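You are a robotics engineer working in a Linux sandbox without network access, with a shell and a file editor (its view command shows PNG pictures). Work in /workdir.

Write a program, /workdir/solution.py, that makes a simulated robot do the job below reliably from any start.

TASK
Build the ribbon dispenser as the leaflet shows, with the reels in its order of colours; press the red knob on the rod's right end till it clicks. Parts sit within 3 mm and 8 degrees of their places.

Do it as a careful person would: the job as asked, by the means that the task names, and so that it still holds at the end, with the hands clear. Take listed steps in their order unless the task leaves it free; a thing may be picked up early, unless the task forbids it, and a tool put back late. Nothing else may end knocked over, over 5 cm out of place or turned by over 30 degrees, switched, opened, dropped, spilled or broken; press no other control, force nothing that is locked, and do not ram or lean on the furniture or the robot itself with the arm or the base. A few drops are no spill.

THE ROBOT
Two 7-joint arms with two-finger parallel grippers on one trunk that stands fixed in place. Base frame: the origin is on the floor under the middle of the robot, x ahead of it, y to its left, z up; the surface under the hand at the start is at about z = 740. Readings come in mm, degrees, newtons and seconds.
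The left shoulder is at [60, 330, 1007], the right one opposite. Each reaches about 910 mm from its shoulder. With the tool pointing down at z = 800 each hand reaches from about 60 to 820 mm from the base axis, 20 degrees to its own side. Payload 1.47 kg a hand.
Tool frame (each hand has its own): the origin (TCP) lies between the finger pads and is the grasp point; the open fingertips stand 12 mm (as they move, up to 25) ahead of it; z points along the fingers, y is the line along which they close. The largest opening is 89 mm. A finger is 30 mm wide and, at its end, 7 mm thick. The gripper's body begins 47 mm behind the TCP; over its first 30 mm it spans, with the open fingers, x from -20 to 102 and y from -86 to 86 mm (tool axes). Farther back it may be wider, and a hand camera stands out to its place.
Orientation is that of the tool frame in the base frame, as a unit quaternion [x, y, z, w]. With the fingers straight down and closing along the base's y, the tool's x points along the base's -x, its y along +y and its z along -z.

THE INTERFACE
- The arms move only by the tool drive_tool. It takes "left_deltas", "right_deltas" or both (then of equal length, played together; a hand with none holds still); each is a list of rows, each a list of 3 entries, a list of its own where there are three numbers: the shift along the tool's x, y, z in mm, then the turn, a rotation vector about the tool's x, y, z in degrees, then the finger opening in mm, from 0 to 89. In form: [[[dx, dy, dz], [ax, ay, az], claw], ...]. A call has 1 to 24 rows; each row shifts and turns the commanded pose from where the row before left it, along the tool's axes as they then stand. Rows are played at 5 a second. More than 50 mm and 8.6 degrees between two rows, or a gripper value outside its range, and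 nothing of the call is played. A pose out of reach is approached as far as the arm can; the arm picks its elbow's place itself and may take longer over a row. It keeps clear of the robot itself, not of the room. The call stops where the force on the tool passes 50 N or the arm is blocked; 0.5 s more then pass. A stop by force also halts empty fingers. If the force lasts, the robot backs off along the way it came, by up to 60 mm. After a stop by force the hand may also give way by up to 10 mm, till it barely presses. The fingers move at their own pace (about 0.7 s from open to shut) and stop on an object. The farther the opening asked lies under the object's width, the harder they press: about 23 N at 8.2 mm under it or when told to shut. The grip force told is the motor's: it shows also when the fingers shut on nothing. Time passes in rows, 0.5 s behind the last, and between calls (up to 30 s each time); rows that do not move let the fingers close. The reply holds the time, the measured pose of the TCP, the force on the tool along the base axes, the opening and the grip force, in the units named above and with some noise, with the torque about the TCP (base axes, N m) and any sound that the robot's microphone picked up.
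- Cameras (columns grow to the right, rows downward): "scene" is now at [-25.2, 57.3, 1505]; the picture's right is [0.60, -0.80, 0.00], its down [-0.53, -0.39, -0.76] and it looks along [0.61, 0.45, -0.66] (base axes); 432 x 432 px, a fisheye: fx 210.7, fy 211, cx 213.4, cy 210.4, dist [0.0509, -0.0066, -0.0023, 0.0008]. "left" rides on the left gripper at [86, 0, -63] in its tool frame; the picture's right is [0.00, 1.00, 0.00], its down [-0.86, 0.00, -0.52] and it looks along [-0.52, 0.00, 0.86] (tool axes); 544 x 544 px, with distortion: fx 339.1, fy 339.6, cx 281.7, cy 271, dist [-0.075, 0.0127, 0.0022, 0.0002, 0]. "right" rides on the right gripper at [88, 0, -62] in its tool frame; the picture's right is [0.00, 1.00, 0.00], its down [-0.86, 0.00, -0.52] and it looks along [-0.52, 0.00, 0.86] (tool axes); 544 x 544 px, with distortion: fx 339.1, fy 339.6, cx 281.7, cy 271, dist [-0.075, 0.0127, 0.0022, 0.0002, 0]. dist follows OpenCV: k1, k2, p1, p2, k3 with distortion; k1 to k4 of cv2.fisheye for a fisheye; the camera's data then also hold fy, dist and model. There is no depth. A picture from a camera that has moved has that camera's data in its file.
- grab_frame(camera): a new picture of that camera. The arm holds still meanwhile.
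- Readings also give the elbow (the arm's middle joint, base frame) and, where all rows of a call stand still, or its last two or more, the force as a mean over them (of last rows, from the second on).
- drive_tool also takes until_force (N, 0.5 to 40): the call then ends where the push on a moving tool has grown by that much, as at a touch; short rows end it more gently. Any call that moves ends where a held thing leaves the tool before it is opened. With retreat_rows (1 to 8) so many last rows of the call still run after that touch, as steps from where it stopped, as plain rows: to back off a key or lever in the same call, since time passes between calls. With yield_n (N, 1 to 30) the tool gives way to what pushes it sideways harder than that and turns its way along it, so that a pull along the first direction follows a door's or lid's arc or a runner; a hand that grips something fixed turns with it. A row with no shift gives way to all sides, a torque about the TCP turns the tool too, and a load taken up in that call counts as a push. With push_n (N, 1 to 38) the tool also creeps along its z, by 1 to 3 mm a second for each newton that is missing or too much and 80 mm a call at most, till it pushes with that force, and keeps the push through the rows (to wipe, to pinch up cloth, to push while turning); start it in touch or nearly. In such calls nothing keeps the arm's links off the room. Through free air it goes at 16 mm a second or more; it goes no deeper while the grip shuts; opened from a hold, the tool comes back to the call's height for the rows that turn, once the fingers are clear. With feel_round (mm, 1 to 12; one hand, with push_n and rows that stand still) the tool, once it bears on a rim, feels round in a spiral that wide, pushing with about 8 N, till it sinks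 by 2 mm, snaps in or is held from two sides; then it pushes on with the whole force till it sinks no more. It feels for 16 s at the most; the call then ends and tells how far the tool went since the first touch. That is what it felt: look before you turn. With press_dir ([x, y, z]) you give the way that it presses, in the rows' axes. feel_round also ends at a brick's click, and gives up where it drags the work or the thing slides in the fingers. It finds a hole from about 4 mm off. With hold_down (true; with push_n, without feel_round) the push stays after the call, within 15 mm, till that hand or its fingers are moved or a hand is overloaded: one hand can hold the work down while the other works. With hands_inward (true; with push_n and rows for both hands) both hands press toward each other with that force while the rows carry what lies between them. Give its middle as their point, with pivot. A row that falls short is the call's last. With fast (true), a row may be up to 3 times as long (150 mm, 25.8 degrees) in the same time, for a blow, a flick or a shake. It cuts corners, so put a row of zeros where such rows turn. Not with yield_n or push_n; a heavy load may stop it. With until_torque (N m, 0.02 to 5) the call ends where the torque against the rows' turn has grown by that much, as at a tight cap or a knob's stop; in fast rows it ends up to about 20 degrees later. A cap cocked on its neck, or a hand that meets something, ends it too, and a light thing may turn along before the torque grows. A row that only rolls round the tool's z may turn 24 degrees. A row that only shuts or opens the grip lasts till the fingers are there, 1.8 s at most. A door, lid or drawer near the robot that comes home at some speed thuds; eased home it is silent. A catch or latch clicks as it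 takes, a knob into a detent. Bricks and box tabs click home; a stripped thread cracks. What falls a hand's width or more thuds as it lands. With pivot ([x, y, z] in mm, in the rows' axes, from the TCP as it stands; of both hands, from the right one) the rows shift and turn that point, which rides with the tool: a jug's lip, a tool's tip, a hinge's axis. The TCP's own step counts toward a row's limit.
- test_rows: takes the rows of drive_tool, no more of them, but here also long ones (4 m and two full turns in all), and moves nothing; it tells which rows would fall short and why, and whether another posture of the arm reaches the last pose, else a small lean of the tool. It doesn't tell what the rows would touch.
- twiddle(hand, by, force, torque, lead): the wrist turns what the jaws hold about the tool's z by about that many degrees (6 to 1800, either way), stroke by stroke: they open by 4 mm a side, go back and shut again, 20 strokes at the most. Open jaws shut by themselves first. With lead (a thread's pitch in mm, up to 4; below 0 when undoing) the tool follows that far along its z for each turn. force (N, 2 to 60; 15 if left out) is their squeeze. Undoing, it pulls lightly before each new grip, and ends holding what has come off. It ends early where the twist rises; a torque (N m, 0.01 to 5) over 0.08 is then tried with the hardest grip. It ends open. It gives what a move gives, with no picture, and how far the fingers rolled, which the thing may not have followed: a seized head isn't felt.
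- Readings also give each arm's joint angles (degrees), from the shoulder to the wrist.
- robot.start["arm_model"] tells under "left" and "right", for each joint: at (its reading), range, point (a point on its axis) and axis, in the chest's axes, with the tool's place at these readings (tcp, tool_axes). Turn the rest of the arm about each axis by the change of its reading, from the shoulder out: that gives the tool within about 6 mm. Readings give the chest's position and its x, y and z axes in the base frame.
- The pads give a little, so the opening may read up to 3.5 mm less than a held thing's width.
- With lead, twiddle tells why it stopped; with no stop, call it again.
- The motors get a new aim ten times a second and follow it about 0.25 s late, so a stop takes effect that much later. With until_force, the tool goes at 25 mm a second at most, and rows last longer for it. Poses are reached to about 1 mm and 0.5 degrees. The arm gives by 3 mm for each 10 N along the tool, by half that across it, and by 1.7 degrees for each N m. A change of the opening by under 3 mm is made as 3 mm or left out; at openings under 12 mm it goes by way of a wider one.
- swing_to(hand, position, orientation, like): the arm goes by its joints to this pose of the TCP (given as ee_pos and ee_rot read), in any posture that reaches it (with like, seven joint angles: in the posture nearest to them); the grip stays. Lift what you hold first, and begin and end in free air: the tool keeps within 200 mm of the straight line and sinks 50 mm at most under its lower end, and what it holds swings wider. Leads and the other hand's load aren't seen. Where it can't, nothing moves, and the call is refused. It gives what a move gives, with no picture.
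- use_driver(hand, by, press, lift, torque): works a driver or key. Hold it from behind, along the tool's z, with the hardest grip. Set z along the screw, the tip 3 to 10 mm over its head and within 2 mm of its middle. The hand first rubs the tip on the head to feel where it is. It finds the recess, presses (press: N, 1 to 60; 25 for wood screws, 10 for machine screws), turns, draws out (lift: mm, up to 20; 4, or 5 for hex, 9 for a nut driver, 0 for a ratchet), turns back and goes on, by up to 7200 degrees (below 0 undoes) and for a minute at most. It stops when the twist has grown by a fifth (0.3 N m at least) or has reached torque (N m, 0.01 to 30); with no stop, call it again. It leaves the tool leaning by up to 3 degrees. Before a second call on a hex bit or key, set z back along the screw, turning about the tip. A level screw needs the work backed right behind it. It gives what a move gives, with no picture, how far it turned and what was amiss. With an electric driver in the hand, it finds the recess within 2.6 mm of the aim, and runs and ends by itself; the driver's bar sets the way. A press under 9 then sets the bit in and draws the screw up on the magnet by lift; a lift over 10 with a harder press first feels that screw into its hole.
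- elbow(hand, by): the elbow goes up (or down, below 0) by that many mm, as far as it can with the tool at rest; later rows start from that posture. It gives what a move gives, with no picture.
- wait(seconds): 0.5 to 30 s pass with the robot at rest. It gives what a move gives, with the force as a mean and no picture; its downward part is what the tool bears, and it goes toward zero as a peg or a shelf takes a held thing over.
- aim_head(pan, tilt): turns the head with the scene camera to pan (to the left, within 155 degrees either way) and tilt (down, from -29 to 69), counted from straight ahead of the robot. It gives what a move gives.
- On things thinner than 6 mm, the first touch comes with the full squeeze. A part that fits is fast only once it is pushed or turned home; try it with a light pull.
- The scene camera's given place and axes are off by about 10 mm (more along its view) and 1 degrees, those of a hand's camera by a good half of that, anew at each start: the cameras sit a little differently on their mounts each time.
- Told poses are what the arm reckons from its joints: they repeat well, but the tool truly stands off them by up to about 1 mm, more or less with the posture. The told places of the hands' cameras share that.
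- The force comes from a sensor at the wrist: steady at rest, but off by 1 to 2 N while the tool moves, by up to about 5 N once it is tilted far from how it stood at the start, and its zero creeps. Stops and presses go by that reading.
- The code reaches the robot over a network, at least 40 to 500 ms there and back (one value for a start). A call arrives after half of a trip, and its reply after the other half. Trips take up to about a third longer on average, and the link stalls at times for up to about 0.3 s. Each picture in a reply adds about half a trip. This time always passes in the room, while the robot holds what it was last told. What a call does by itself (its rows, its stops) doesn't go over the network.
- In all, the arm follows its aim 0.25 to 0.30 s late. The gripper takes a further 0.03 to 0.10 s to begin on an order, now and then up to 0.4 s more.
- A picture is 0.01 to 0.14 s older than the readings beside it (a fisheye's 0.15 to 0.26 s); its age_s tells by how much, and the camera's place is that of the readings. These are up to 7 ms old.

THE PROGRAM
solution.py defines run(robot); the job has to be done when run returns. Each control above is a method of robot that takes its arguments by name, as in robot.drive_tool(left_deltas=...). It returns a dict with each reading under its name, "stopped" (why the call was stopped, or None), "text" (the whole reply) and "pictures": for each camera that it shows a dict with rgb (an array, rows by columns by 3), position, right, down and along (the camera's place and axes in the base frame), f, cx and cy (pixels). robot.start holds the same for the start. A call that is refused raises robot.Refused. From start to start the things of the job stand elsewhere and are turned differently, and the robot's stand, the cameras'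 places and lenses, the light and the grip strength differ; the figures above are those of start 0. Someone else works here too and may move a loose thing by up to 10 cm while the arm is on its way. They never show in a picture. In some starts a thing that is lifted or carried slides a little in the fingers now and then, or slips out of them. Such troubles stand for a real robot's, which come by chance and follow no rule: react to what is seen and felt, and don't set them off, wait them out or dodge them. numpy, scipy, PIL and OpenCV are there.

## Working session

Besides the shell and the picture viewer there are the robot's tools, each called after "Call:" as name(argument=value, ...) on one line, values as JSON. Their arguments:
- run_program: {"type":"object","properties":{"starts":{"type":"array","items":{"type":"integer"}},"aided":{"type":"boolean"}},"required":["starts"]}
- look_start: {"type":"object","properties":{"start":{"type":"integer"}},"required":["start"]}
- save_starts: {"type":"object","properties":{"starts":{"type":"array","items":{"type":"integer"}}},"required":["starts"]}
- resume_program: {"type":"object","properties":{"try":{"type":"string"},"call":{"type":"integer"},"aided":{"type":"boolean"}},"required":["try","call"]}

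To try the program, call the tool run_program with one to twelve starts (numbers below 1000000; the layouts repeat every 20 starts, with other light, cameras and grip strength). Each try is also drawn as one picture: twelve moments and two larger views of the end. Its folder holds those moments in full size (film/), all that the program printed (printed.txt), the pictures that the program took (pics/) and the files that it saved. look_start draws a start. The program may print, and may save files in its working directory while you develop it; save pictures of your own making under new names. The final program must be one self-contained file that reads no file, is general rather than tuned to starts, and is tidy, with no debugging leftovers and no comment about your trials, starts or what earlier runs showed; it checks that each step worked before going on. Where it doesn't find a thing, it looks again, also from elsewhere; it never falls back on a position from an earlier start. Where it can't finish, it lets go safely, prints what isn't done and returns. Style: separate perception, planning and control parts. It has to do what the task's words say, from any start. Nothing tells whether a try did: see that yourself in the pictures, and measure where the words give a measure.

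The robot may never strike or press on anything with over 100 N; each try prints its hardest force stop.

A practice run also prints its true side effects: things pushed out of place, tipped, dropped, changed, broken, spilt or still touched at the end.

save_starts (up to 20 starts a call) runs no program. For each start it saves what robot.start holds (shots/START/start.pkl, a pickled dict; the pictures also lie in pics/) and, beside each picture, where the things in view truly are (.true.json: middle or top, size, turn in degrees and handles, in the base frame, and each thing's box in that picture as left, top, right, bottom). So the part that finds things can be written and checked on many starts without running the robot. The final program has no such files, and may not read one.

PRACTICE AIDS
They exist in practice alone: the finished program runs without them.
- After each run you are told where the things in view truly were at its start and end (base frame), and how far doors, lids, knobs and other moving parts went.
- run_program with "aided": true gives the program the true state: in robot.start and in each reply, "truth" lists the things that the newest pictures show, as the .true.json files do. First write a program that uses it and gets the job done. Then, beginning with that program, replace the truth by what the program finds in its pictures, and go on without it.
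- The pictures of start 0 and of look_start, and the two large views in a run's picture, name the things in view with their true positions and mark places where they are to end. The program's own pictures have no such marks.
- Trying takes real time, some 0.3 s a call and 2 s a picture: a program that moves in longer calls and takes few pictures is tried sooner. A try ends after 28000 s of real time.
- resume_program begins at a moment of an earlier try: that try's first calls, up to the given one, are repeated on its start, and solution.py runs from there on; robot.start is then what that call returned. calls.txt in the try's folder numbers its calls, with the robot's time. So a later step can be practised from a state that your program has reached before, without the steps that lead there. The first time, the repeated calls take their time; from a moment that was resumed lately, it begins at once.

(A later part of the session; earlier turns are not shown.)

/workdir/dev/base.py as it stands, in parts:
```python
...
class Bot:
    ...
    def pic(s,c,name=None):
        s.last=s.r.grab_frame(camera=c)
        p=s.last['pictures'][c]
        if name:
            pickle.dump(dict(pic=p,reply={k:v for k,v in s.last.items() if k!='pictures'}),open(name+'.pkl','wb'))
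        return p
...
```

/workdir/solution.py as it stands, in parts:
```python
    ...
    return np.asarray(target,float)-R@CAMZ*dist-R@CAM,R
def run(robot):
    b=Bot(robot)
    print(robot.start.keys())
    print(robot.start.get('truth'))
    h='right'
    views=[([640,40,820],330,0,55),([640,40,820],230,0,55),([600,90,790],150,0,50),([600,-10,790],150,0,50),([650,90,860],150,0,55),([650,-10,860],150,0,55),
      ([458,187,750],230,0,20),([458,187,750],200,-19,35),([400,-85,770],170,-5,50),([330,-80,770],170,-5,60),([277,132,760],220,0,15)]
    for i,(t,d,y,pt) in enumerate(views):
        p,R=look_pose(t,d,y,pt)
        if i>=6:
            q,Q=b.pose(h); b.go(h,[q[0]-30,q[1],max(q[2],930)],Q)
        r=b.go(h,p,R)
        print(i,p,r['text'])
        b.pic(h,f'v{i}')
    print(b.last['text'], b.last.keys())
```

View /workdir/pics/a.png

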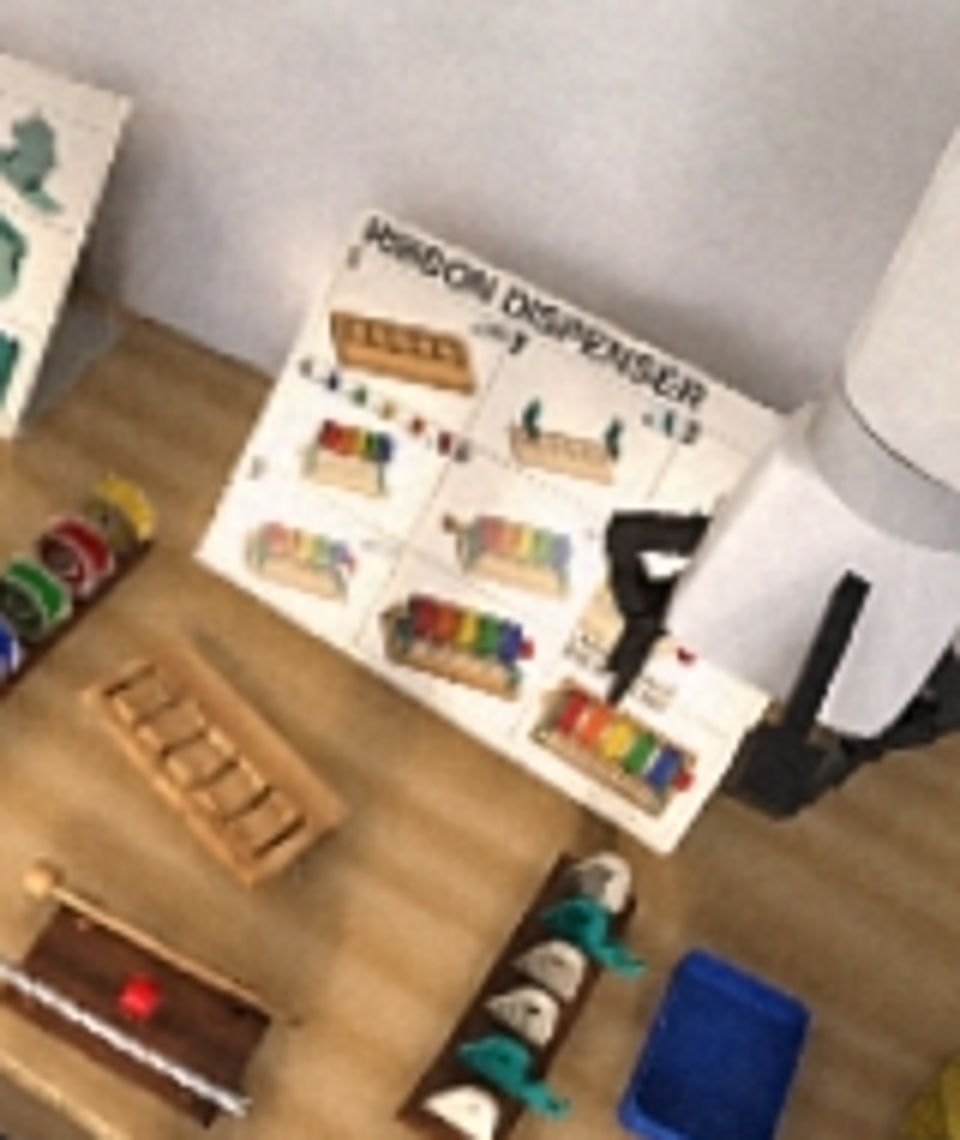

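Call:
run_program(starts=[0], aided=true)

```text
start 0: the program crashed; ended at 2 s after 2 calls; force stops 0; side effects: none; picture: runs/002_start0/film.png
truly, at the start (base frame, mm): dispenser board middle [458.0, 187.0, 750.0], turned 71.0 degrees; end cheek middle [352.0, -89.0, 771.0], turned -5.0 degrees; reel divider middle [316.0, -70.0, 771.0], turned -5.0 degrees; reel divider middle [392.0, -77.0, 771.0], turned -5.0 degrees; reel divider middle [429.0, -80.0, 771.0], turned -5.0 degrees; reel divider middle [505.0, -87.0, 771.0], turned -5.0 degrees; end cheek middle [466.0, -98.0, 771.0], turned -5.0 degrees; ribbon reel middle [527.0, 353.0, 778.0], turned -3.0 degrees; ribbon reel middle [365.0, 363.0, 778.0], turned 177.0 degrees; ribbon reel middle [581.0, 350.0, 778.0], turned 176.0 degrees; ribbon reel middle [473.0, 357.0, 778.0], turned 176.0 degrees; ribbon reel middle [419.0, 360.0, 778.0], turned 176.0 degrees; reel rod middle [309.0, 136.0, 764.0], turned -177.0 degrees; guide bar middle [245.0, 130.0, 764.0], turned -177.0 degrees; rod knob middle [277.0, 132.0, 759.0], turned -177.0 degrees; teal mailer front wall middle [273.0, 655.0, 741.0], turned to 0.0 degrees (shut 90.0, open 0.0)
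truly, at the end (base frame, mm): dispenser board middle [458.0, 187.0, 750.0], turned 71.0 degrees; end cheek middle [352.0, -89.0, 771.0], turned -5.0 degrees; reel divider middle [316.0, -70.0, 771.0], turned -5.0 degrees; reel divider middle [392.0, -77.0, 771.0], turned -5.0 degrees; reel divider middle [429.0, -80.0, 771.0], turned -5.0 degrees; reel divider middle [505.0, -87.0, 771.0], turned -5.0 degrees; end cheek middle [466.0, -98.0, 771.0], turned -5.0 degrees; ribbon reel middle [527.0, 353.0, 778.0], turned -3.0 degrees; ribbon reel middle [365.0, 363.0, 778.0], turned 177.0 degrees; ribbon reel middle [581.0, 350.0, 778.0], turned 176.0 degrees; ribbon reel middle [473.0, 357.0, 778.0], turned 176.0 degrees; ribbon reel middle [419.0, 360.0, 778.0], turned 176.0 degrees; reel rod middle [309.0, 136.0, 764.0], turned -177.0 degrees; guide bar middle [245.0, 130.0, 764.0], turned -177.0 degrees; dispenser leaflet middle [686.0, 71.0, 873.0], turned -95.0 degrees; upright holder middle [411.0, -79.0, 747.0], turned -5.0 degrees
truly, parts that move: teal mailer front wall turns from 90 (shut) to 0 (open) degrees: 0 at the start, 0 to 0 on the way, 0 at the end
 22.0], 'yaw': 176.0, 'tilt': 90, 'foot_top_z': [750.0, 806.0]}, {'name': 'ribbon reel', 'centre': [473.0, 357.0, 778.0], 'size': [56.0, 56.0, 22.0], 'yaw': 176.0, 'tilt': 90, 'foot_top_z': [750.0, 806.0]}, {'name': 'ribbon reel', 'centre': [419.0, 360.0, 778.0], 'size': [56.0, 56.0, 22.0], 'yaw': 176.0, 'tilt': 90, 'foot_top_z': [750.0, 806.0]}, {'name': 'reel rod', 'centre': [309.0, 136.0, 764.0], 'size': [22.0, 21.0, 193.0], 'yaw': -177.0, 'tilt': 90, 'foot_top_z': [751.0, 777.0]}, {'name': 'guide bar', 'centre': [245.0, 130.0, 764.0], 'size': [13.0, 13.0, 173.0], 'yaw': -177.0, 'tilt': 90, 'foot_top_z':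 [756.0, 772.0]}, {'name': 'rod knob', 'centre': [277.0, 132.0, 759.0], 'size': [22.0, 22.0, 19.0], 'yaw': -177.0, 'tilt': 90, 'foot_top_z': [747.0, 771.0]}, {'name': 'teal mailer front wall', 'centre': [273.0, 655.0, 741.0], 'moves': 'turns', 'axis': [0.0, 1.0, 0.0], 'pivot': [301.0, 655.0, 741.0], 'now': 0.0, 'shut_open': [90.0, 0.0]}]
0 [474.56918702  40.         987.55524806] t: 2.2
left_ee_pos: [271.3, 670.3, 1031.4]
left_ee_rot: [0.0, 1.0, 0.0, 0.0]
left_force: [0.3, -0.2, -0.1]
left_moment: [0.03, 0.05, 0.01]
left_gripper_width: 88.7
left_finger_force: 0.1
left_joint angles: [-38.6, -15.9, -17.3, 121.9, -4.9, 73.3, 126.1]
left_elbow: [25.0, 322.0, 1303.1]
right_ee_pos: [474.7, 39.3, 987.3]
right_ee_rot: [-0.001, 0.979, 0.0, 0.206]
right_force: [0.1, -0.3, -0.2]
right_moment: [0.05, -0.01, 0.02]
right_gripper_width: 88.7
right_finger_force: 0.1
right_joint angles: [38.4, 4.7, 8.9, 114.1, -24.7, 47.3, -118.3]
right_elbow: [114.0, -276.9, 1295.0]
right joints allow a turn about the tool's z of: [290.0, -50.0]
chest position: [0.1, -0.2, 1007.0]
chest axes: [[1.0, 0.0, 0.0], [0.0, 1.0, 0.0], [0.0, 0.0, 1.0]]
head pan, tilt: [36.7, 40.9]
Traceback (most recent call last):
  File "solution.py", line 57, in run
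    r=b.go(h,p,R)
  File "solution.py", line 30, in go
    rows=s.rows(h,[(p,R)],step,astep)
  File "solution.py", line 17, in rows
    p,R=start if start is not None else s.pose(h); out=[]
                                        ~~~~~~^^^
  File "solution.py", line 15, in pose
    return np.array(s.last[h+'_ee_pos'],float),Rot.from_quat(s.last[h+'_ee_rot']).as_matrix()
                    ~~~~~~^^^^^^^^^^^^^
KeyError: 'right_ee_pos'
```

```bash
cd /workdir && python3 - <<'EOF'
s=open('dev/base.py').read()
s=s.replace("""        s.last=s.r.grab_frame(camera=c)
        p=s.last['pictures'][c]
""","""        g=s.r.grab_frame(camera=c)
        p=g['pictures'][c]
""").replace("reply={k:v for k,v in s.last.items() if k!='pictures'}","reply={k:v for k,v in s.last.items() if k!='pictures'},g={k:v for k,v in g.items() if k!='pictures'}")
open('dev/base.py','w').write(s)
t=open('solution.py').read()
t=s+t[t.index('def run('):]
t=t.replace("    print(robot.start.get('truth'))\n","").replace("print(i,p,r['text'])","print(i,p,r['right_ee_pos'],r['t'],list(r.get('pictures',{})))")
open('solution.py','w').write(t)
EOF
ls -R runs/002_start0; cat runs/002_start0/calls.txt
```

```text
runs/002_start0:
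calls.txt
film
film.png
pics
printed.txt
solution.py
v0.pkl

runs/002_start0/film:
00_0s.png
01_0s.png
02_0s.png
03_0s.png
04_0s.png
05_0s.png
06_2s.png
07_2s.png
08_2s.png
09_2s.png
10_2s.png
11_2s.png

runs/002_start0/pics:
000_left.json
000_left.png
000_right.json
000_right.png
000_scene.json
000_scene.png
002_right.json
002_right.png
1 2.2 s drive_tool
2 2.3 s grab_frame
```

Call:
run_program(starts=[0], aided=true)

```text
start 0: the program ran to its end; ended at 26 s after 27 calls; force stops 0; side effects: none; picture: runs/003_start0/film.png
truly, at the start (base frame, mm): dispenser board middle [458.0, 187.0, 750.0], turned 71.0 degrees; end cheek middle [352.0, -89.0, 771.0], turned -5.0 degrees; reel divider middle [316.0, -70.0, 771.0], turned -5.0 degrees; reel divider middle [392.0, -77.0, 771.0], turned -5.0 degrees; reel divider middle [429.0, -80.0, 771.0], turned -5.0 degrees; reel divider middle [505.0, -87.0, 771.0], turned -5.0 degrees; end cheek middle [466.0, -98.0, 771.0], turned -5.0 degrees; ribbon reel middle [527.0, 353.0, 778.0], turned -3.0 degrees; ribbon reel middle [365.0, 363.0, 778.0], turned 177.0 degrees; ribbon reel middle [581.0, 350.0, 778.0], turned 176.0 degrees; ribbon reel middle [473.0, 357.0, 778.0], turned 176.0 degrees; ribbon reel middle [419.0, 360.0, 778.0], turned 176.0 degrees; reel rod middle [309.0, 136.0, 764.0], turned -177.0 degrees; guide bar middle [245.0, 130.0, 764.0], turned -177.0 degrees; rod knob middle [277.0, 132.0, 759.0], turned -177.0 degrees; teal mailer front wall middle [273.0, 655.0, 741.0], turned to 0.0 degrees (shut 90.0, open 0.0)
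truly, at the end (base frame, mm): dispenser board middle [458.0, 187.0, 750.0], turned 71.0 degrees; end cheek middle [352.0, -89.0, 771.0], turned -5.0 degrees; reel divider middle [316.0, -70.0, 771.0], turned -5.0 degrees; reel divider middle [392.0, -77.0, 771.0], turned -5.0 degrees; reel divider middle [429.0, -80.0, 771.0], turned -5.0 degrees; reel divider middle [505.0, -87.0, 771.0], turned -5.0 degrees; end cheek middle [466.0, -98.0, 771.0], turned -5.0 degrees; ribbon reel middle [527.0, 353.0, 778.0], turned -3.0 degrees; ribbon reel middle [365.0, 363.0, 778.0], turned 177.0 degrees; ribbon reel middle [581.0, 350.0, 778.0], turned 176.0 degrees; ribbon reel middle [473.0, 357.0, 778.0], turned 176.0 degrees; ribbon reel middle [419.0, 360.0, 778.0], turned 176.0 degrees; reel rod middle [309.0, 136.0, 764.0], turned -177.0 degrees; guide bar middle [245.0, 130.0, 764.0], turned -177.0 degrees; rod knob middle [277.0, 132.0, 759.0], turned -177.0 degrees; rod holder middle [277.0, 132.0, 752.0], turned -87.0 degrees
truly, parts that move: teal mailer front wall turns from 90 (shut) to 0 (open) degrees: 0 at the start, 0 to 0 on the way, 0 at the end
dict_keys(['stopped', 'text', 't', 'left_ee_pos', 'left_ee_rot', 'left_force', 'left_moment', 'left_gripper_width', 'left_finger_force', 'left_joint angles', 'left_elbow', 'right_ee_pos', 'right_ee_rot', 'right_force', 'right_moment', 'right_gripper_width', 'right_finger_force', 'right_joint angles', 'right_elbow', 'chest position', 'chest axes', 'head pan, tilt', 'truth', 'pictures', 'arm_model'])
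0 [474.56918702  40.         987.55524806] [474.7, 39.3, 987.3] 2.2 []
1 [556.48746217  40.         930.20199012] [556.8, 40.4, 931.4] 3.5 []
2 [587.69629736  90.         855.64150786] [588.0, 90.0, 855.1] 5.0 []
3 [587.69629736 -10.         855.64150786] [587.4, -10.3, 855.5] 6.2 []
4 [632.02208229  90.         924.31938376] [632.9, 89.7, 923.7] 7.7 []
5 [632.02208229 -10.         924.31938376] [630.7, -8.6, 924.5] 9.0 []
6 [452.79979868 187.         888.17300933] [452.5, 187.9, 887.8] 12.0 []
7 [435.70825896 194.67566199 857.54532703] [436.1, 194.3, 858.4] 15.3 []
8 [372.47984277 -82.59229822 848.49643978] [372.7, -82.6, 848.4] 19.4 []
9 [289.31904124 -76.44087729 842.50682299] [289.6, -76.6, 842.3] 22.0 []
10 [286.45086586 132.         888.44132704] [286.0, 131.3, 888.8] 25.9 []
t: 25.9
left_ee_pos: [271.3, 670.4, 1031.4]
left_ee_rot: [0.0, 1.0, 0.0, 0.0]
left_force: [0.1, 0.2, -0.2]
left_moment: [-0.02, 0.02, 0.02]
left_gripper_width: 88.7
left_finger_force: 0.1
left_joint angles: [-38.6, -15.9, -17.3, 121.9, -4.9, 73.3, 126.1]
left_elbow: [25.0, 322.0, 1303.1]
right_ee_pos: [286.0, 131.3, 888.8]
right_ee_rot: [0.0, 0.99, 0.0, -0.139]
right_force: [0.2, -0.1, -0.5]
right_moment: [0.01, 0.06, 0.0]
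right_gripper_width: 88.7
right_finger_force: 0.0
right_joint angles: [49.8, 19.3, 9.6, 105.0, 11.6, 64.7, -126.7]
right_elbow: [146.9, -213.2, 1266.0]
right joints allow a turn about the tool's z of: [310.0, -50.0]
chest position: [0.1, -0.2, 1007.0]
chest axes: [[1.0, 0.0, 0.0], [0.0, 1.0, 0.0], [0.0, 0.0, 1.0]]
head pan, tilt: [36.7, 40.9] dict_keys(['stopped', 'text', 't', 'left_ee_pos', 'left_ee_rot', 'left_force', 'left_moment', 'left_gripper_width', 'left_finger_force', 'left_joint angles', 'left_elbow', 'right_ee_pos', 'right_ee_rot', 'right_force', 'right_moment', 'right_gripper_width', 'right_finger_force', 'right_joint angles', 'right_elbow', "right joints allow a turn about the tool's z of", 'chest position', 'chest axes', 'head pan, tilt', 'truth', 'pictures'])
```

```bash
cd /workdir && cat > dev/mont.py <<'EOF'
import sys,pickle,numpy as np
from PIL import Image
# usage: mont.py out cols scale rot files...
out,cols,sc,rot=sys.argv[1],int(sys.argv[2]),float(sys.argv[3]),int(sys.argv[4])
ims=[]
for f in sys.argv[5:]:
    if f.endswith('.pkl'):
        d=pickle.load(open(f,'rb')); d=d.get('pic',d); im=Image.fromarray(d['rgb'])
    else: im=Image.open(f).convert('RGB')
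    if rot: im=im.rotate(rot)
    ims.append(im.resize((int(im.width*sc),int(im.height*sc)),Image.BICUBIC))
w=max(i.width for i in ims);h=max(i.height for i in ims)
W=Image.new('RGB',(w*cols,h*((len(ims)+cols-1)//cols)))
for i,im in enumerate(ims): W.paste(im,((i%cols)*w,(i//cols)*h))
W.save(out)
EOF
R=runs/003_start0; python3 dev/mont.py pics/a.png 2 1.6 180 $R/v{1,2,3,4}.pkl;  python3 dev/mont.py pics/b.png 2 1.6 180 $R/v{6,7,8,10}.pkl
```

```text
(no output)
```

View /workdir/pics/a.png

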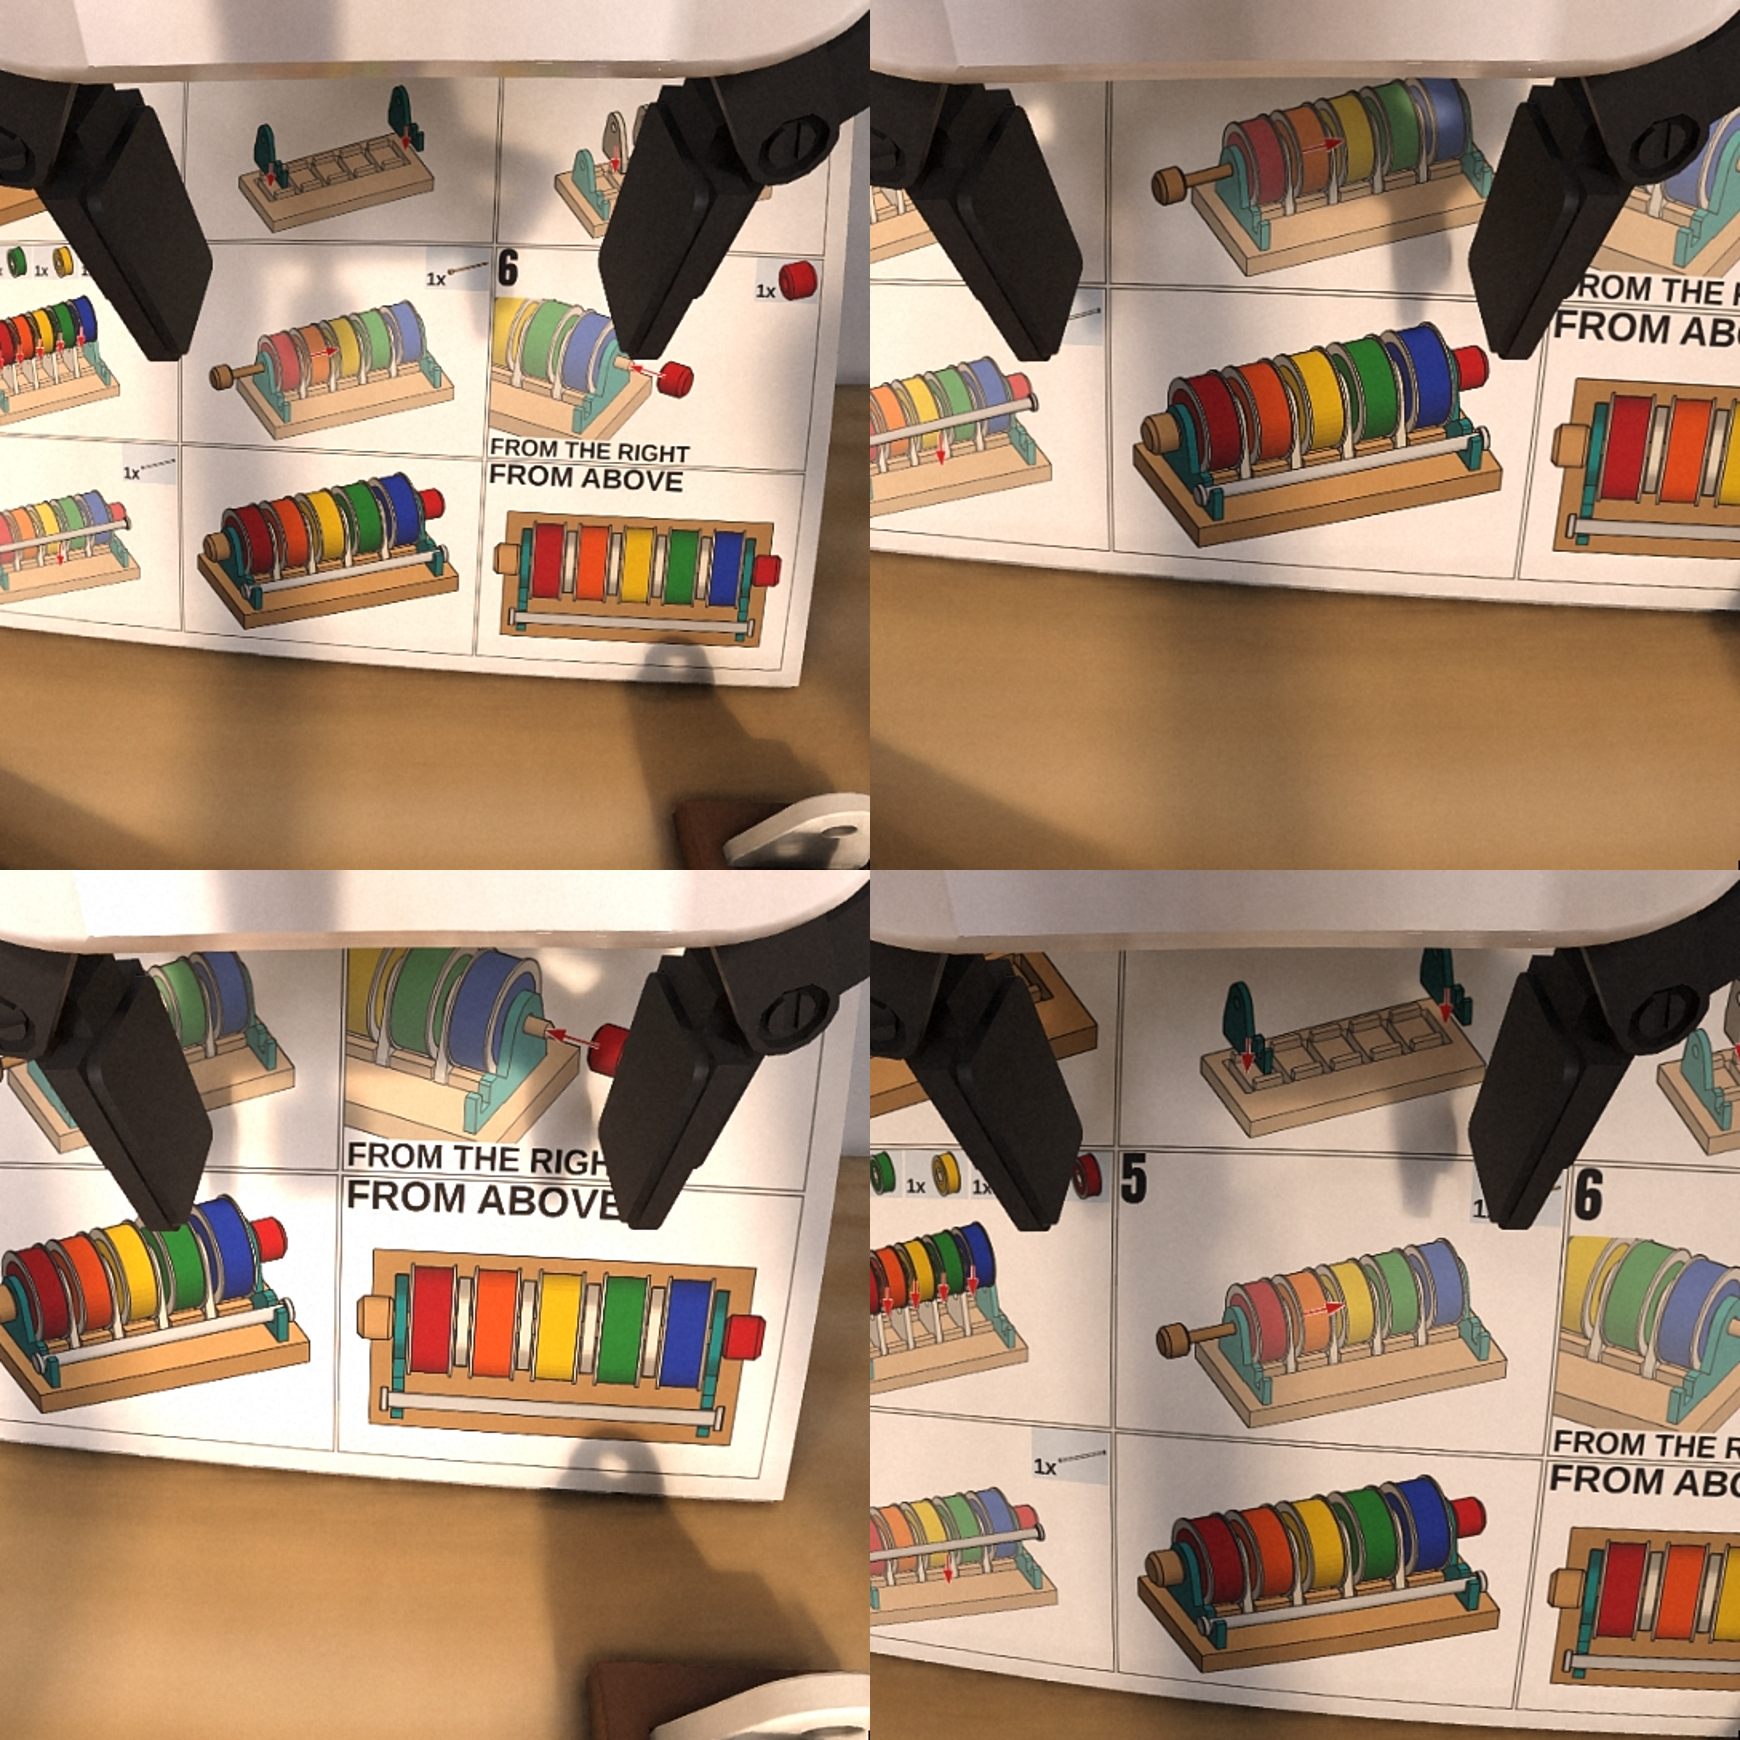

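View /workdir/pics/b.png

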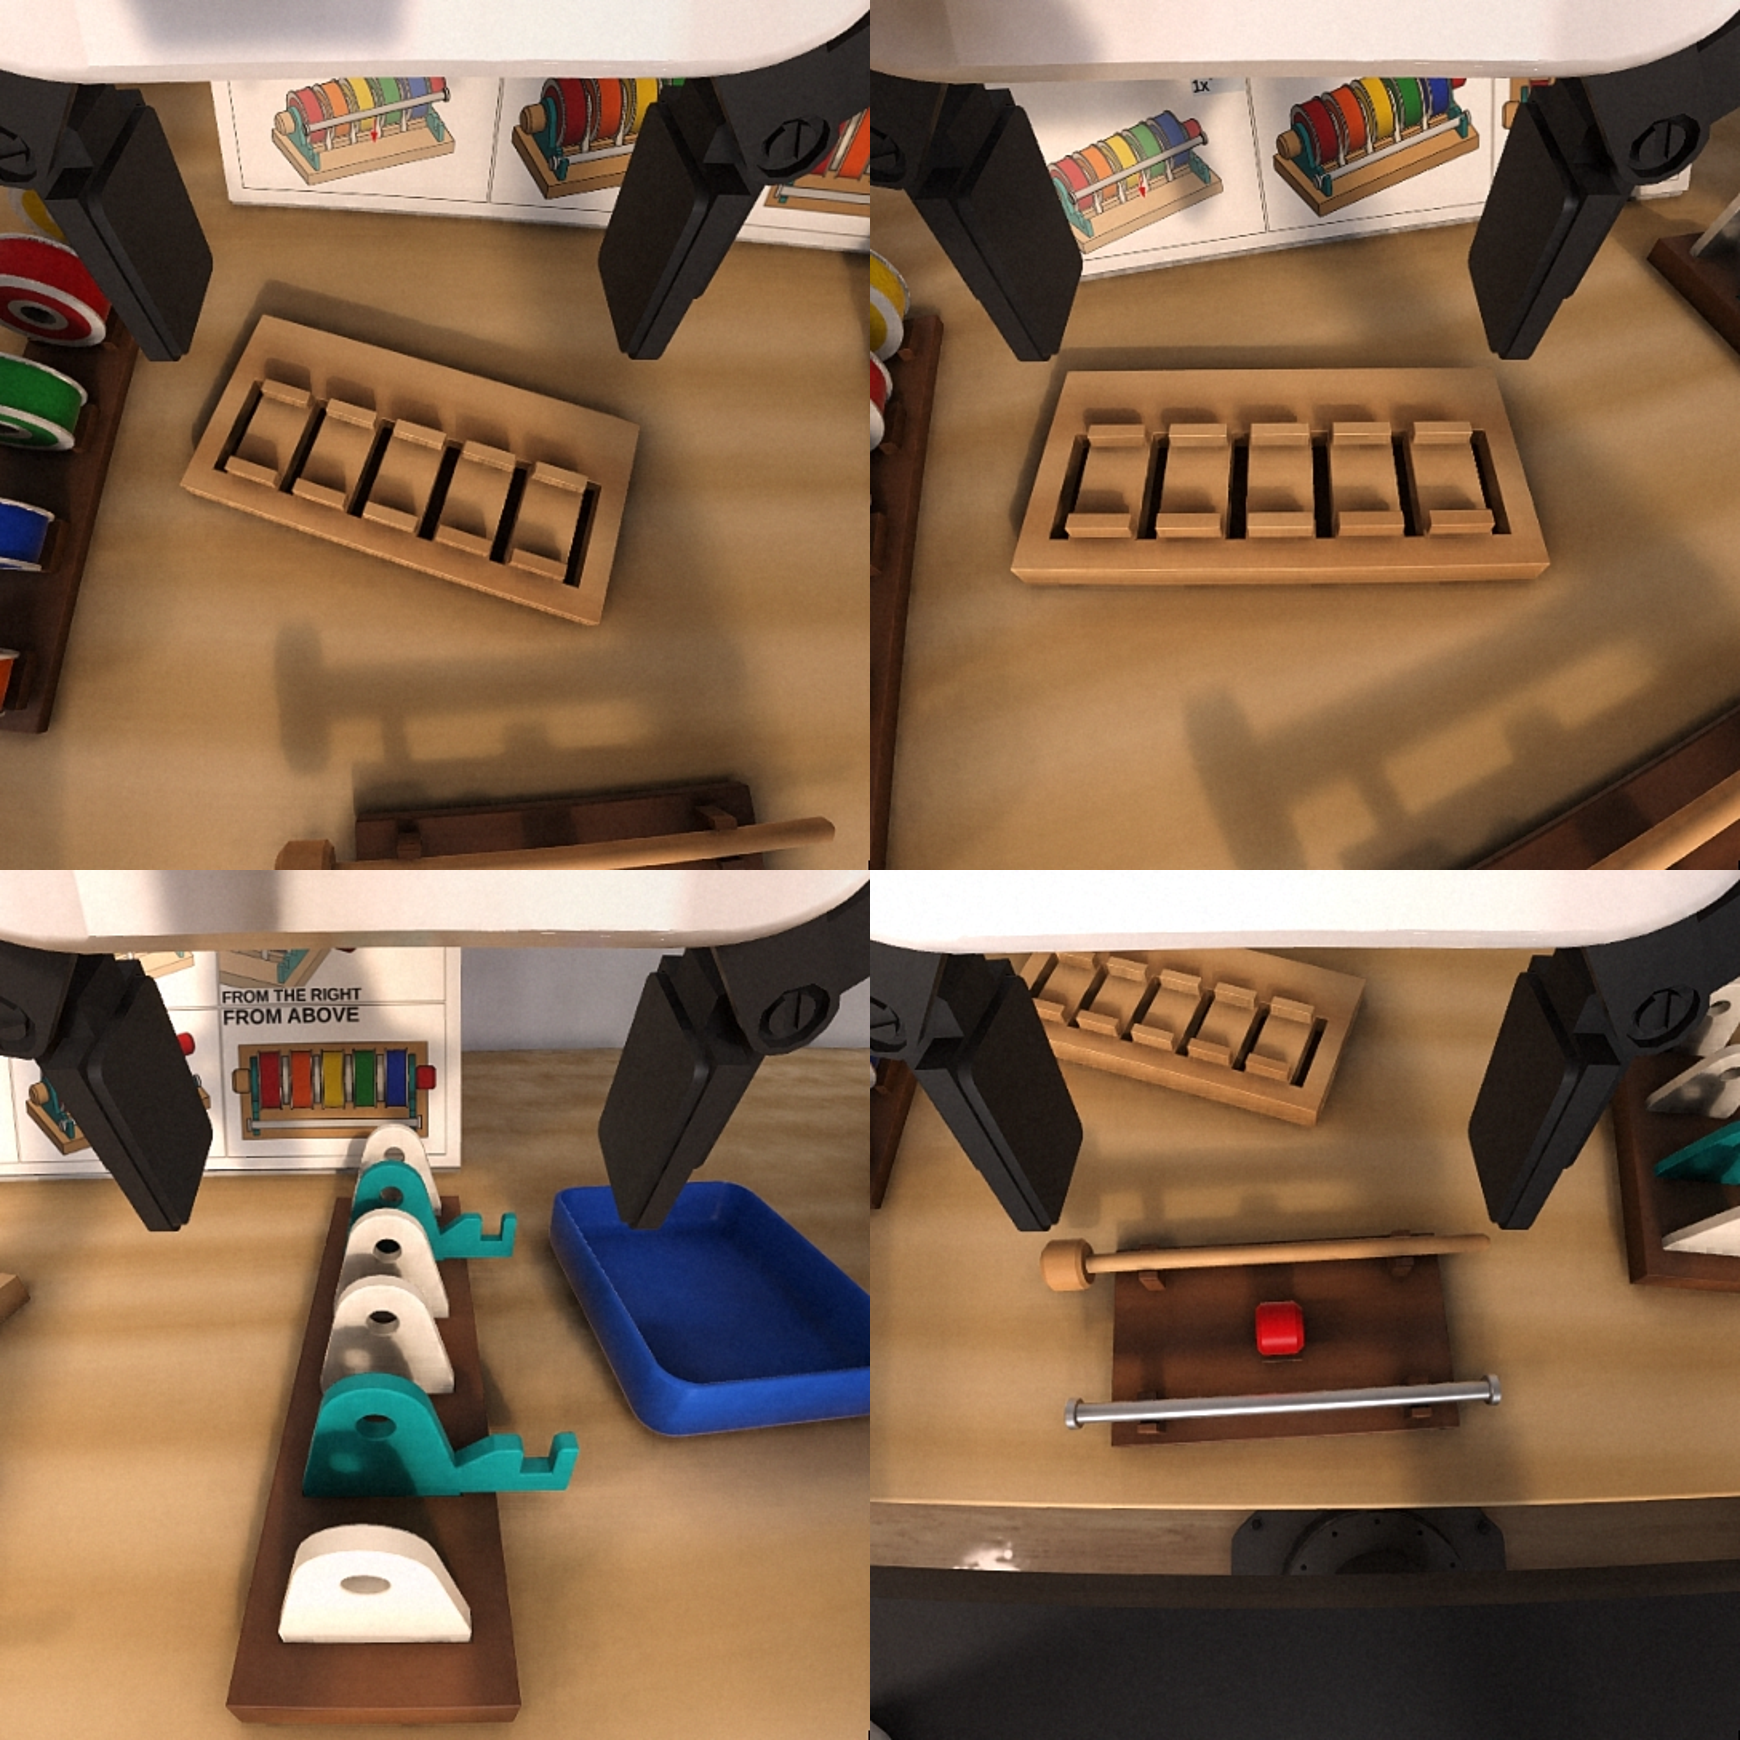

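View /workdir/runs/003_start0/film.png

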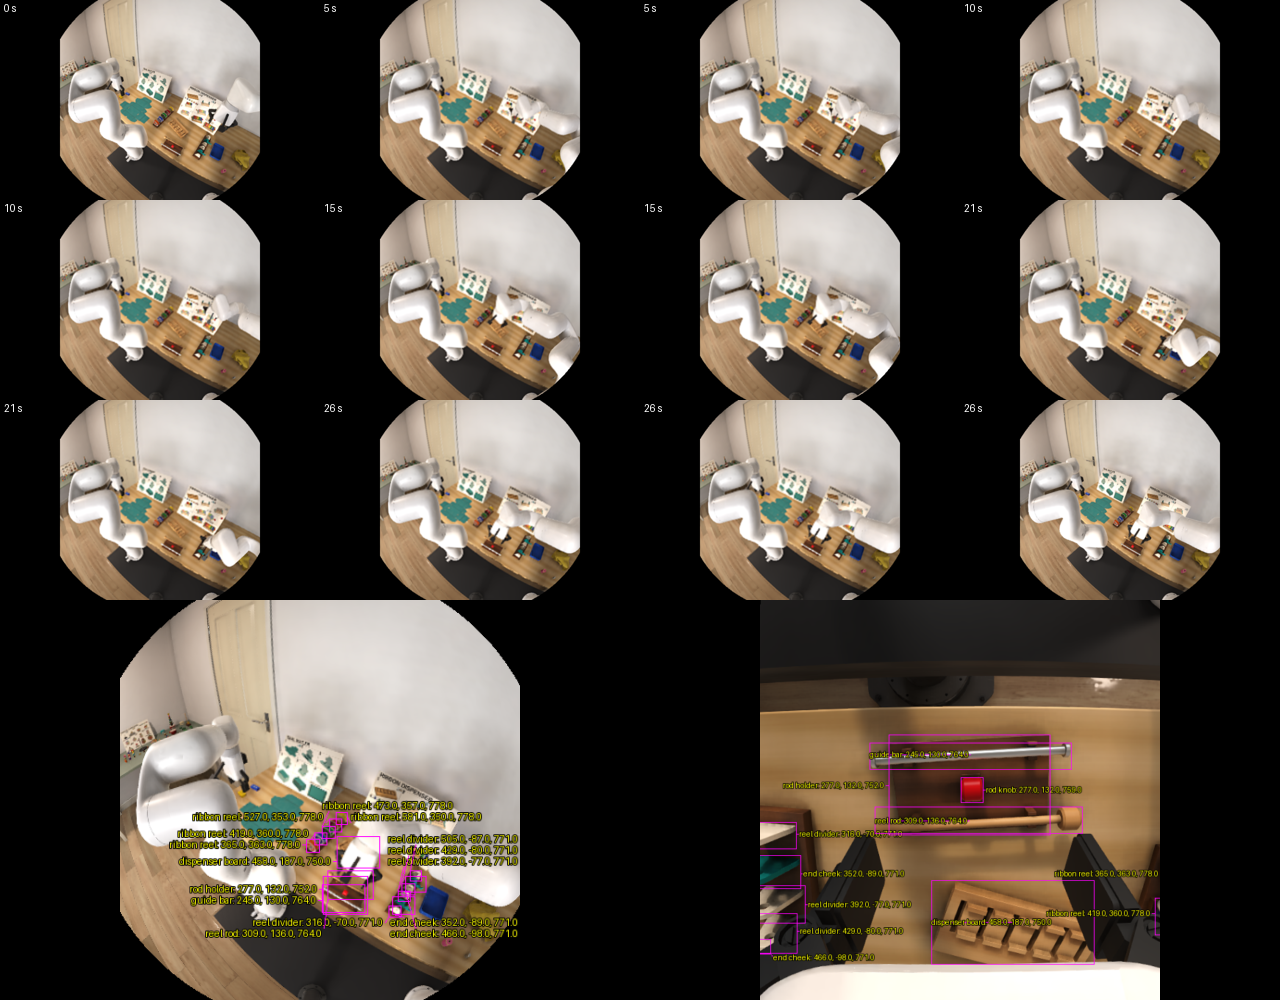

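Call:
look_start(start=3)

```text
t: 0.0
left_ee_pos: [478.9, 248.7, 1018.8]
left_ee_rot: [-0.001, 1.0, -0.001, -0.001]
left_force: [0.0, 0.0, 0.0]
left_moment: [0.0, 0.0, 0.0]
left_gripper_width: 88.7
left_finger_force: 0.1
left_joint angles: [76.8, -20.1, -57.8, 118.3, -17.5, 73.5, -154.2]
left_elbow: [86.2, 413.1, 1292.1]
right_ee_pos: [373.7, -116.1, 1086.1]
right_ee_rot: [-0.001, 1.0, -0.001, -0.001]
right_force: [0.0, 0.0, 0.0]
right_moment: [0.0, 0.0, 0.0]
right_gripper_width: 88.7
right_finger_force: 0.0
right_joint angles: [60.9, -20.7, -21.6, 116.4, -7.6, 83.1, -138.6]
right_elbow: [49.0, -390.1, 1297.9]
chest position: [0.0, 0.1, 1007.0]
chest axes: [[1.0, 0.0004, 0.0], [-0.0004, 1.0, 0.0], [0.0, 0.0, 1.0]]
head pan, tilt: [17.6, 55.5]
pictures: runs/004_start3/pics/000_scene.png, runs/004_start3/pics/000_right.png, runs/004_start3/pics/000_left.png
```

```bash
cd /workdir; R=runs/003_start0; python3 dev/mont.py pics/a.png 2 1.6 180 $R/v{0,5}.pkl; python3 -c "
import pickle
for i in (0,1,6,8,10):
    d=pickle.load(open('$R/v%d.pkl'%i,'rb'))
    print(d['g'].keys())
    for t in d['g']['truth']:
        if t['name'] not in ('ribbon reel','reel divider','end cheek'): print(t)
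"
```

```text
dict_keys(['stopped', 'text', 'taken', 'truth'])
{'name': 'dispenser board', 'centre': [458.0, 187.0, 750.0], 'size': [184.0, 90.0, 21.0], 'yaw': 71.0, 'tilt': 0, 'foot_top_z': [740.0, 761.0]}
{'name': 'reel rod', 'centre': [309.0, 136.0, 764.0], 'size': [22.0, 21.0, 193.0], 'yaw': -177.0, 'tilt': 90, 'foot_top_z': [751.0, 777.0]}
{'name': 'guide bar', 'centre': [245.0, 130.0, 764.0], 'size': [13.0, 13.0, 173.0], 'yaw': -177.0, 'tilt': 90, 'foot_top_z': [756.0, 772.0]}
{'name': 'dispenser leaflet', 'centre': [686.0, 71.0, 873.0], 'size': [420.0, 193.0, 265.0], 'yaw': -95.0, 'tilt': 0, 'foot_top_z': [740.0, 1005.0]}
{'name': 'upright holder', 'centre': [411.0, -79.0, 747.0], 'size': [224.0, 64.0, 14.0], 'yaw': -5.0, 'tilt': 0, 'foot_top_z': [740.0, 754.0]}
dict_keys(['stopped', 'text', 'taken', 'truth'])
{'name': 'dispenser board', 'centre': [458.0, 187.0, 750.0], 'size': [184.0, 90.0, 21.0], 'yaw': 71.0, 'tilt': 0, 'foot_top_z': [740.0, 761.0]}
{'name': 'reel rod', 'centre': [309.0, 136.0, 764.0], 'size': [22.0, 21.0, 193.0], 'yaw': -177.0, 'tilt': 90, 'foot_top_z': [751.0, 777.0]}
{'name': 'guide bar', 'centre': [245.0, 130.0, 764.0], 'size': [13.0, 13.0, 173.0], 'yaw': -177.0, 'tilt': 90, 'foot_top_z': [756.0, 772.0]}
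{'name': 'dispenser leaflet', 'centre': [686.0, 71.0, 873.0], 'size': [420.0, 193.0, 265.0], 'yaw': -95.0, 'tilt': 0, 'foot_top_z': [740.0, 1005.0]}
{'name': 'upright holder', 'centre': [411.0, -79.0, 747.0], 'size': [224.0, 64.0, 14.0], 'yaw': -5.0, 'tilt': 0, 'foot_top_z': [740.0, 754.0]}
dict_keys(['stopped', 'text', 'taken', 'truth'])
{'name': 'dispenser board', 'centre': [458.0, 187.0, 750.0], 'size': [184.0, 90.0, 21.0], 'yaw': 71.0, 'tilt': 0, 'foot_top_z': [740.0, 761.0]}
{'name': 'reel rod', 'centre': [309.0, 136.0, 764.0], 'size': [22.0, 21.0, 193.0], 'yaw': -177.0, 'tilt': 90, 'foot_top_z': [751.0, 777.0]}
{'name': 'guide bar', 'centre': [245.0, 130.0, 764.0], 'size': [13.0, 13.0, 173.0], 'yaw': -177.0, 'tilt': 90, 'foot_top_z': [756.0, 772.0]}
{'name': 'reel holder', 'centre': [473.0, 357.0, 747.0], 'size': [256.0, 56.0, 15.0], 'yaw': -4.0, 'tilt': 0, 'foot_top_z': [740.0, 755.0]}
{'name': 'rod holder', 'centre': [277.0, 132.0, 752.0], 'size': [150.0, 90.0, 25.0], 'yaw': -87.0, 'tilt': 0, 'foot_top_z': [740.0, 765.0]}
dict_keys(['stopped', 'text', 'taken', 'truth'])
{'name': 'dispenser board', 'centre': [458.0, 187.0, 750.0], 'size': [184.0, 90.0, 21.0], 'yaw': 71.0, 'tilt': 0, 'foot_top_z': [740.0, 761.0]}
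{'name': 'reel rod', 'centre': [309.0, 136.0, 764.0], 'size': [22.0, 21.0, 193.0], 'yaw': -177.0, 'tilt': 90, 'foot_top_z': [751.0, 777.0]}
{'name': 'guide bar', 'centre': [245.0, 130.0, 764.0], 'size': [13.0, 13.0, 173.0], 'yaw': -177.0, 'tilt': 90, 'foot_top_z': [756.0, 772.0]}
{'name': 'upright holder', 'centre': [411.0, -79.0, 747.0], 'size': [224.0, 64.0, 14.0], 'yaw': -5.0, 'tilt': 0, 'foot_top_z': [740.0, 754.0]}
{'name': 'sewing tray', 'centre': [432.0, -210.0, 754.0], 'size': [130.0, 100.0, 28.0], 'yaw': 0.0, 'tilt': 0, 'foot_top_z': [740.0, 768.0]}
dict_keys(['stopped', 'text', 'taken', 'truth'])
{'name': 'dispenser board', 'centre': [458.0, 187.0, 750.0], 'size': [184.0, 90.0, 21.0], 'yaw': 71.0, 'tilt': 0, 'foot_top_z': [740.0, 761.0]}
{'name': 'reel rod', 'centre': [309.0, 136.0, 764.0], 'size': [22.0, 21.0, 193.0], 'yaw': -177.0, 'tilt': 90, 'foot_top_z': [751.0, 777.0]}
{'name': 'guide bar', 'centre': [245.0, 130.0, 764.0], 'size': [13.0, 13.0, 173.0], 'yaw': -177.0, 'tilt': 90, 'foot_top_z': [756.0, 772.0]}
{'name': 'rod knob', 'centre': [277.0, 132.0, 759.0], 'size': [22.0, 22.0, 19.0], 'yaw': -177.0, 'tilt': 90, 'foot_top_z': [747.0, 771.0]}
{'name': 'rod holder', 'centre': [277.0, 132.0, 752.0], 'size': [150.0, 90.0, 25.0], 'yaw': -87.0, 'tilt': 0, 'foot_top_z': [740.0, 765.0]}
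```

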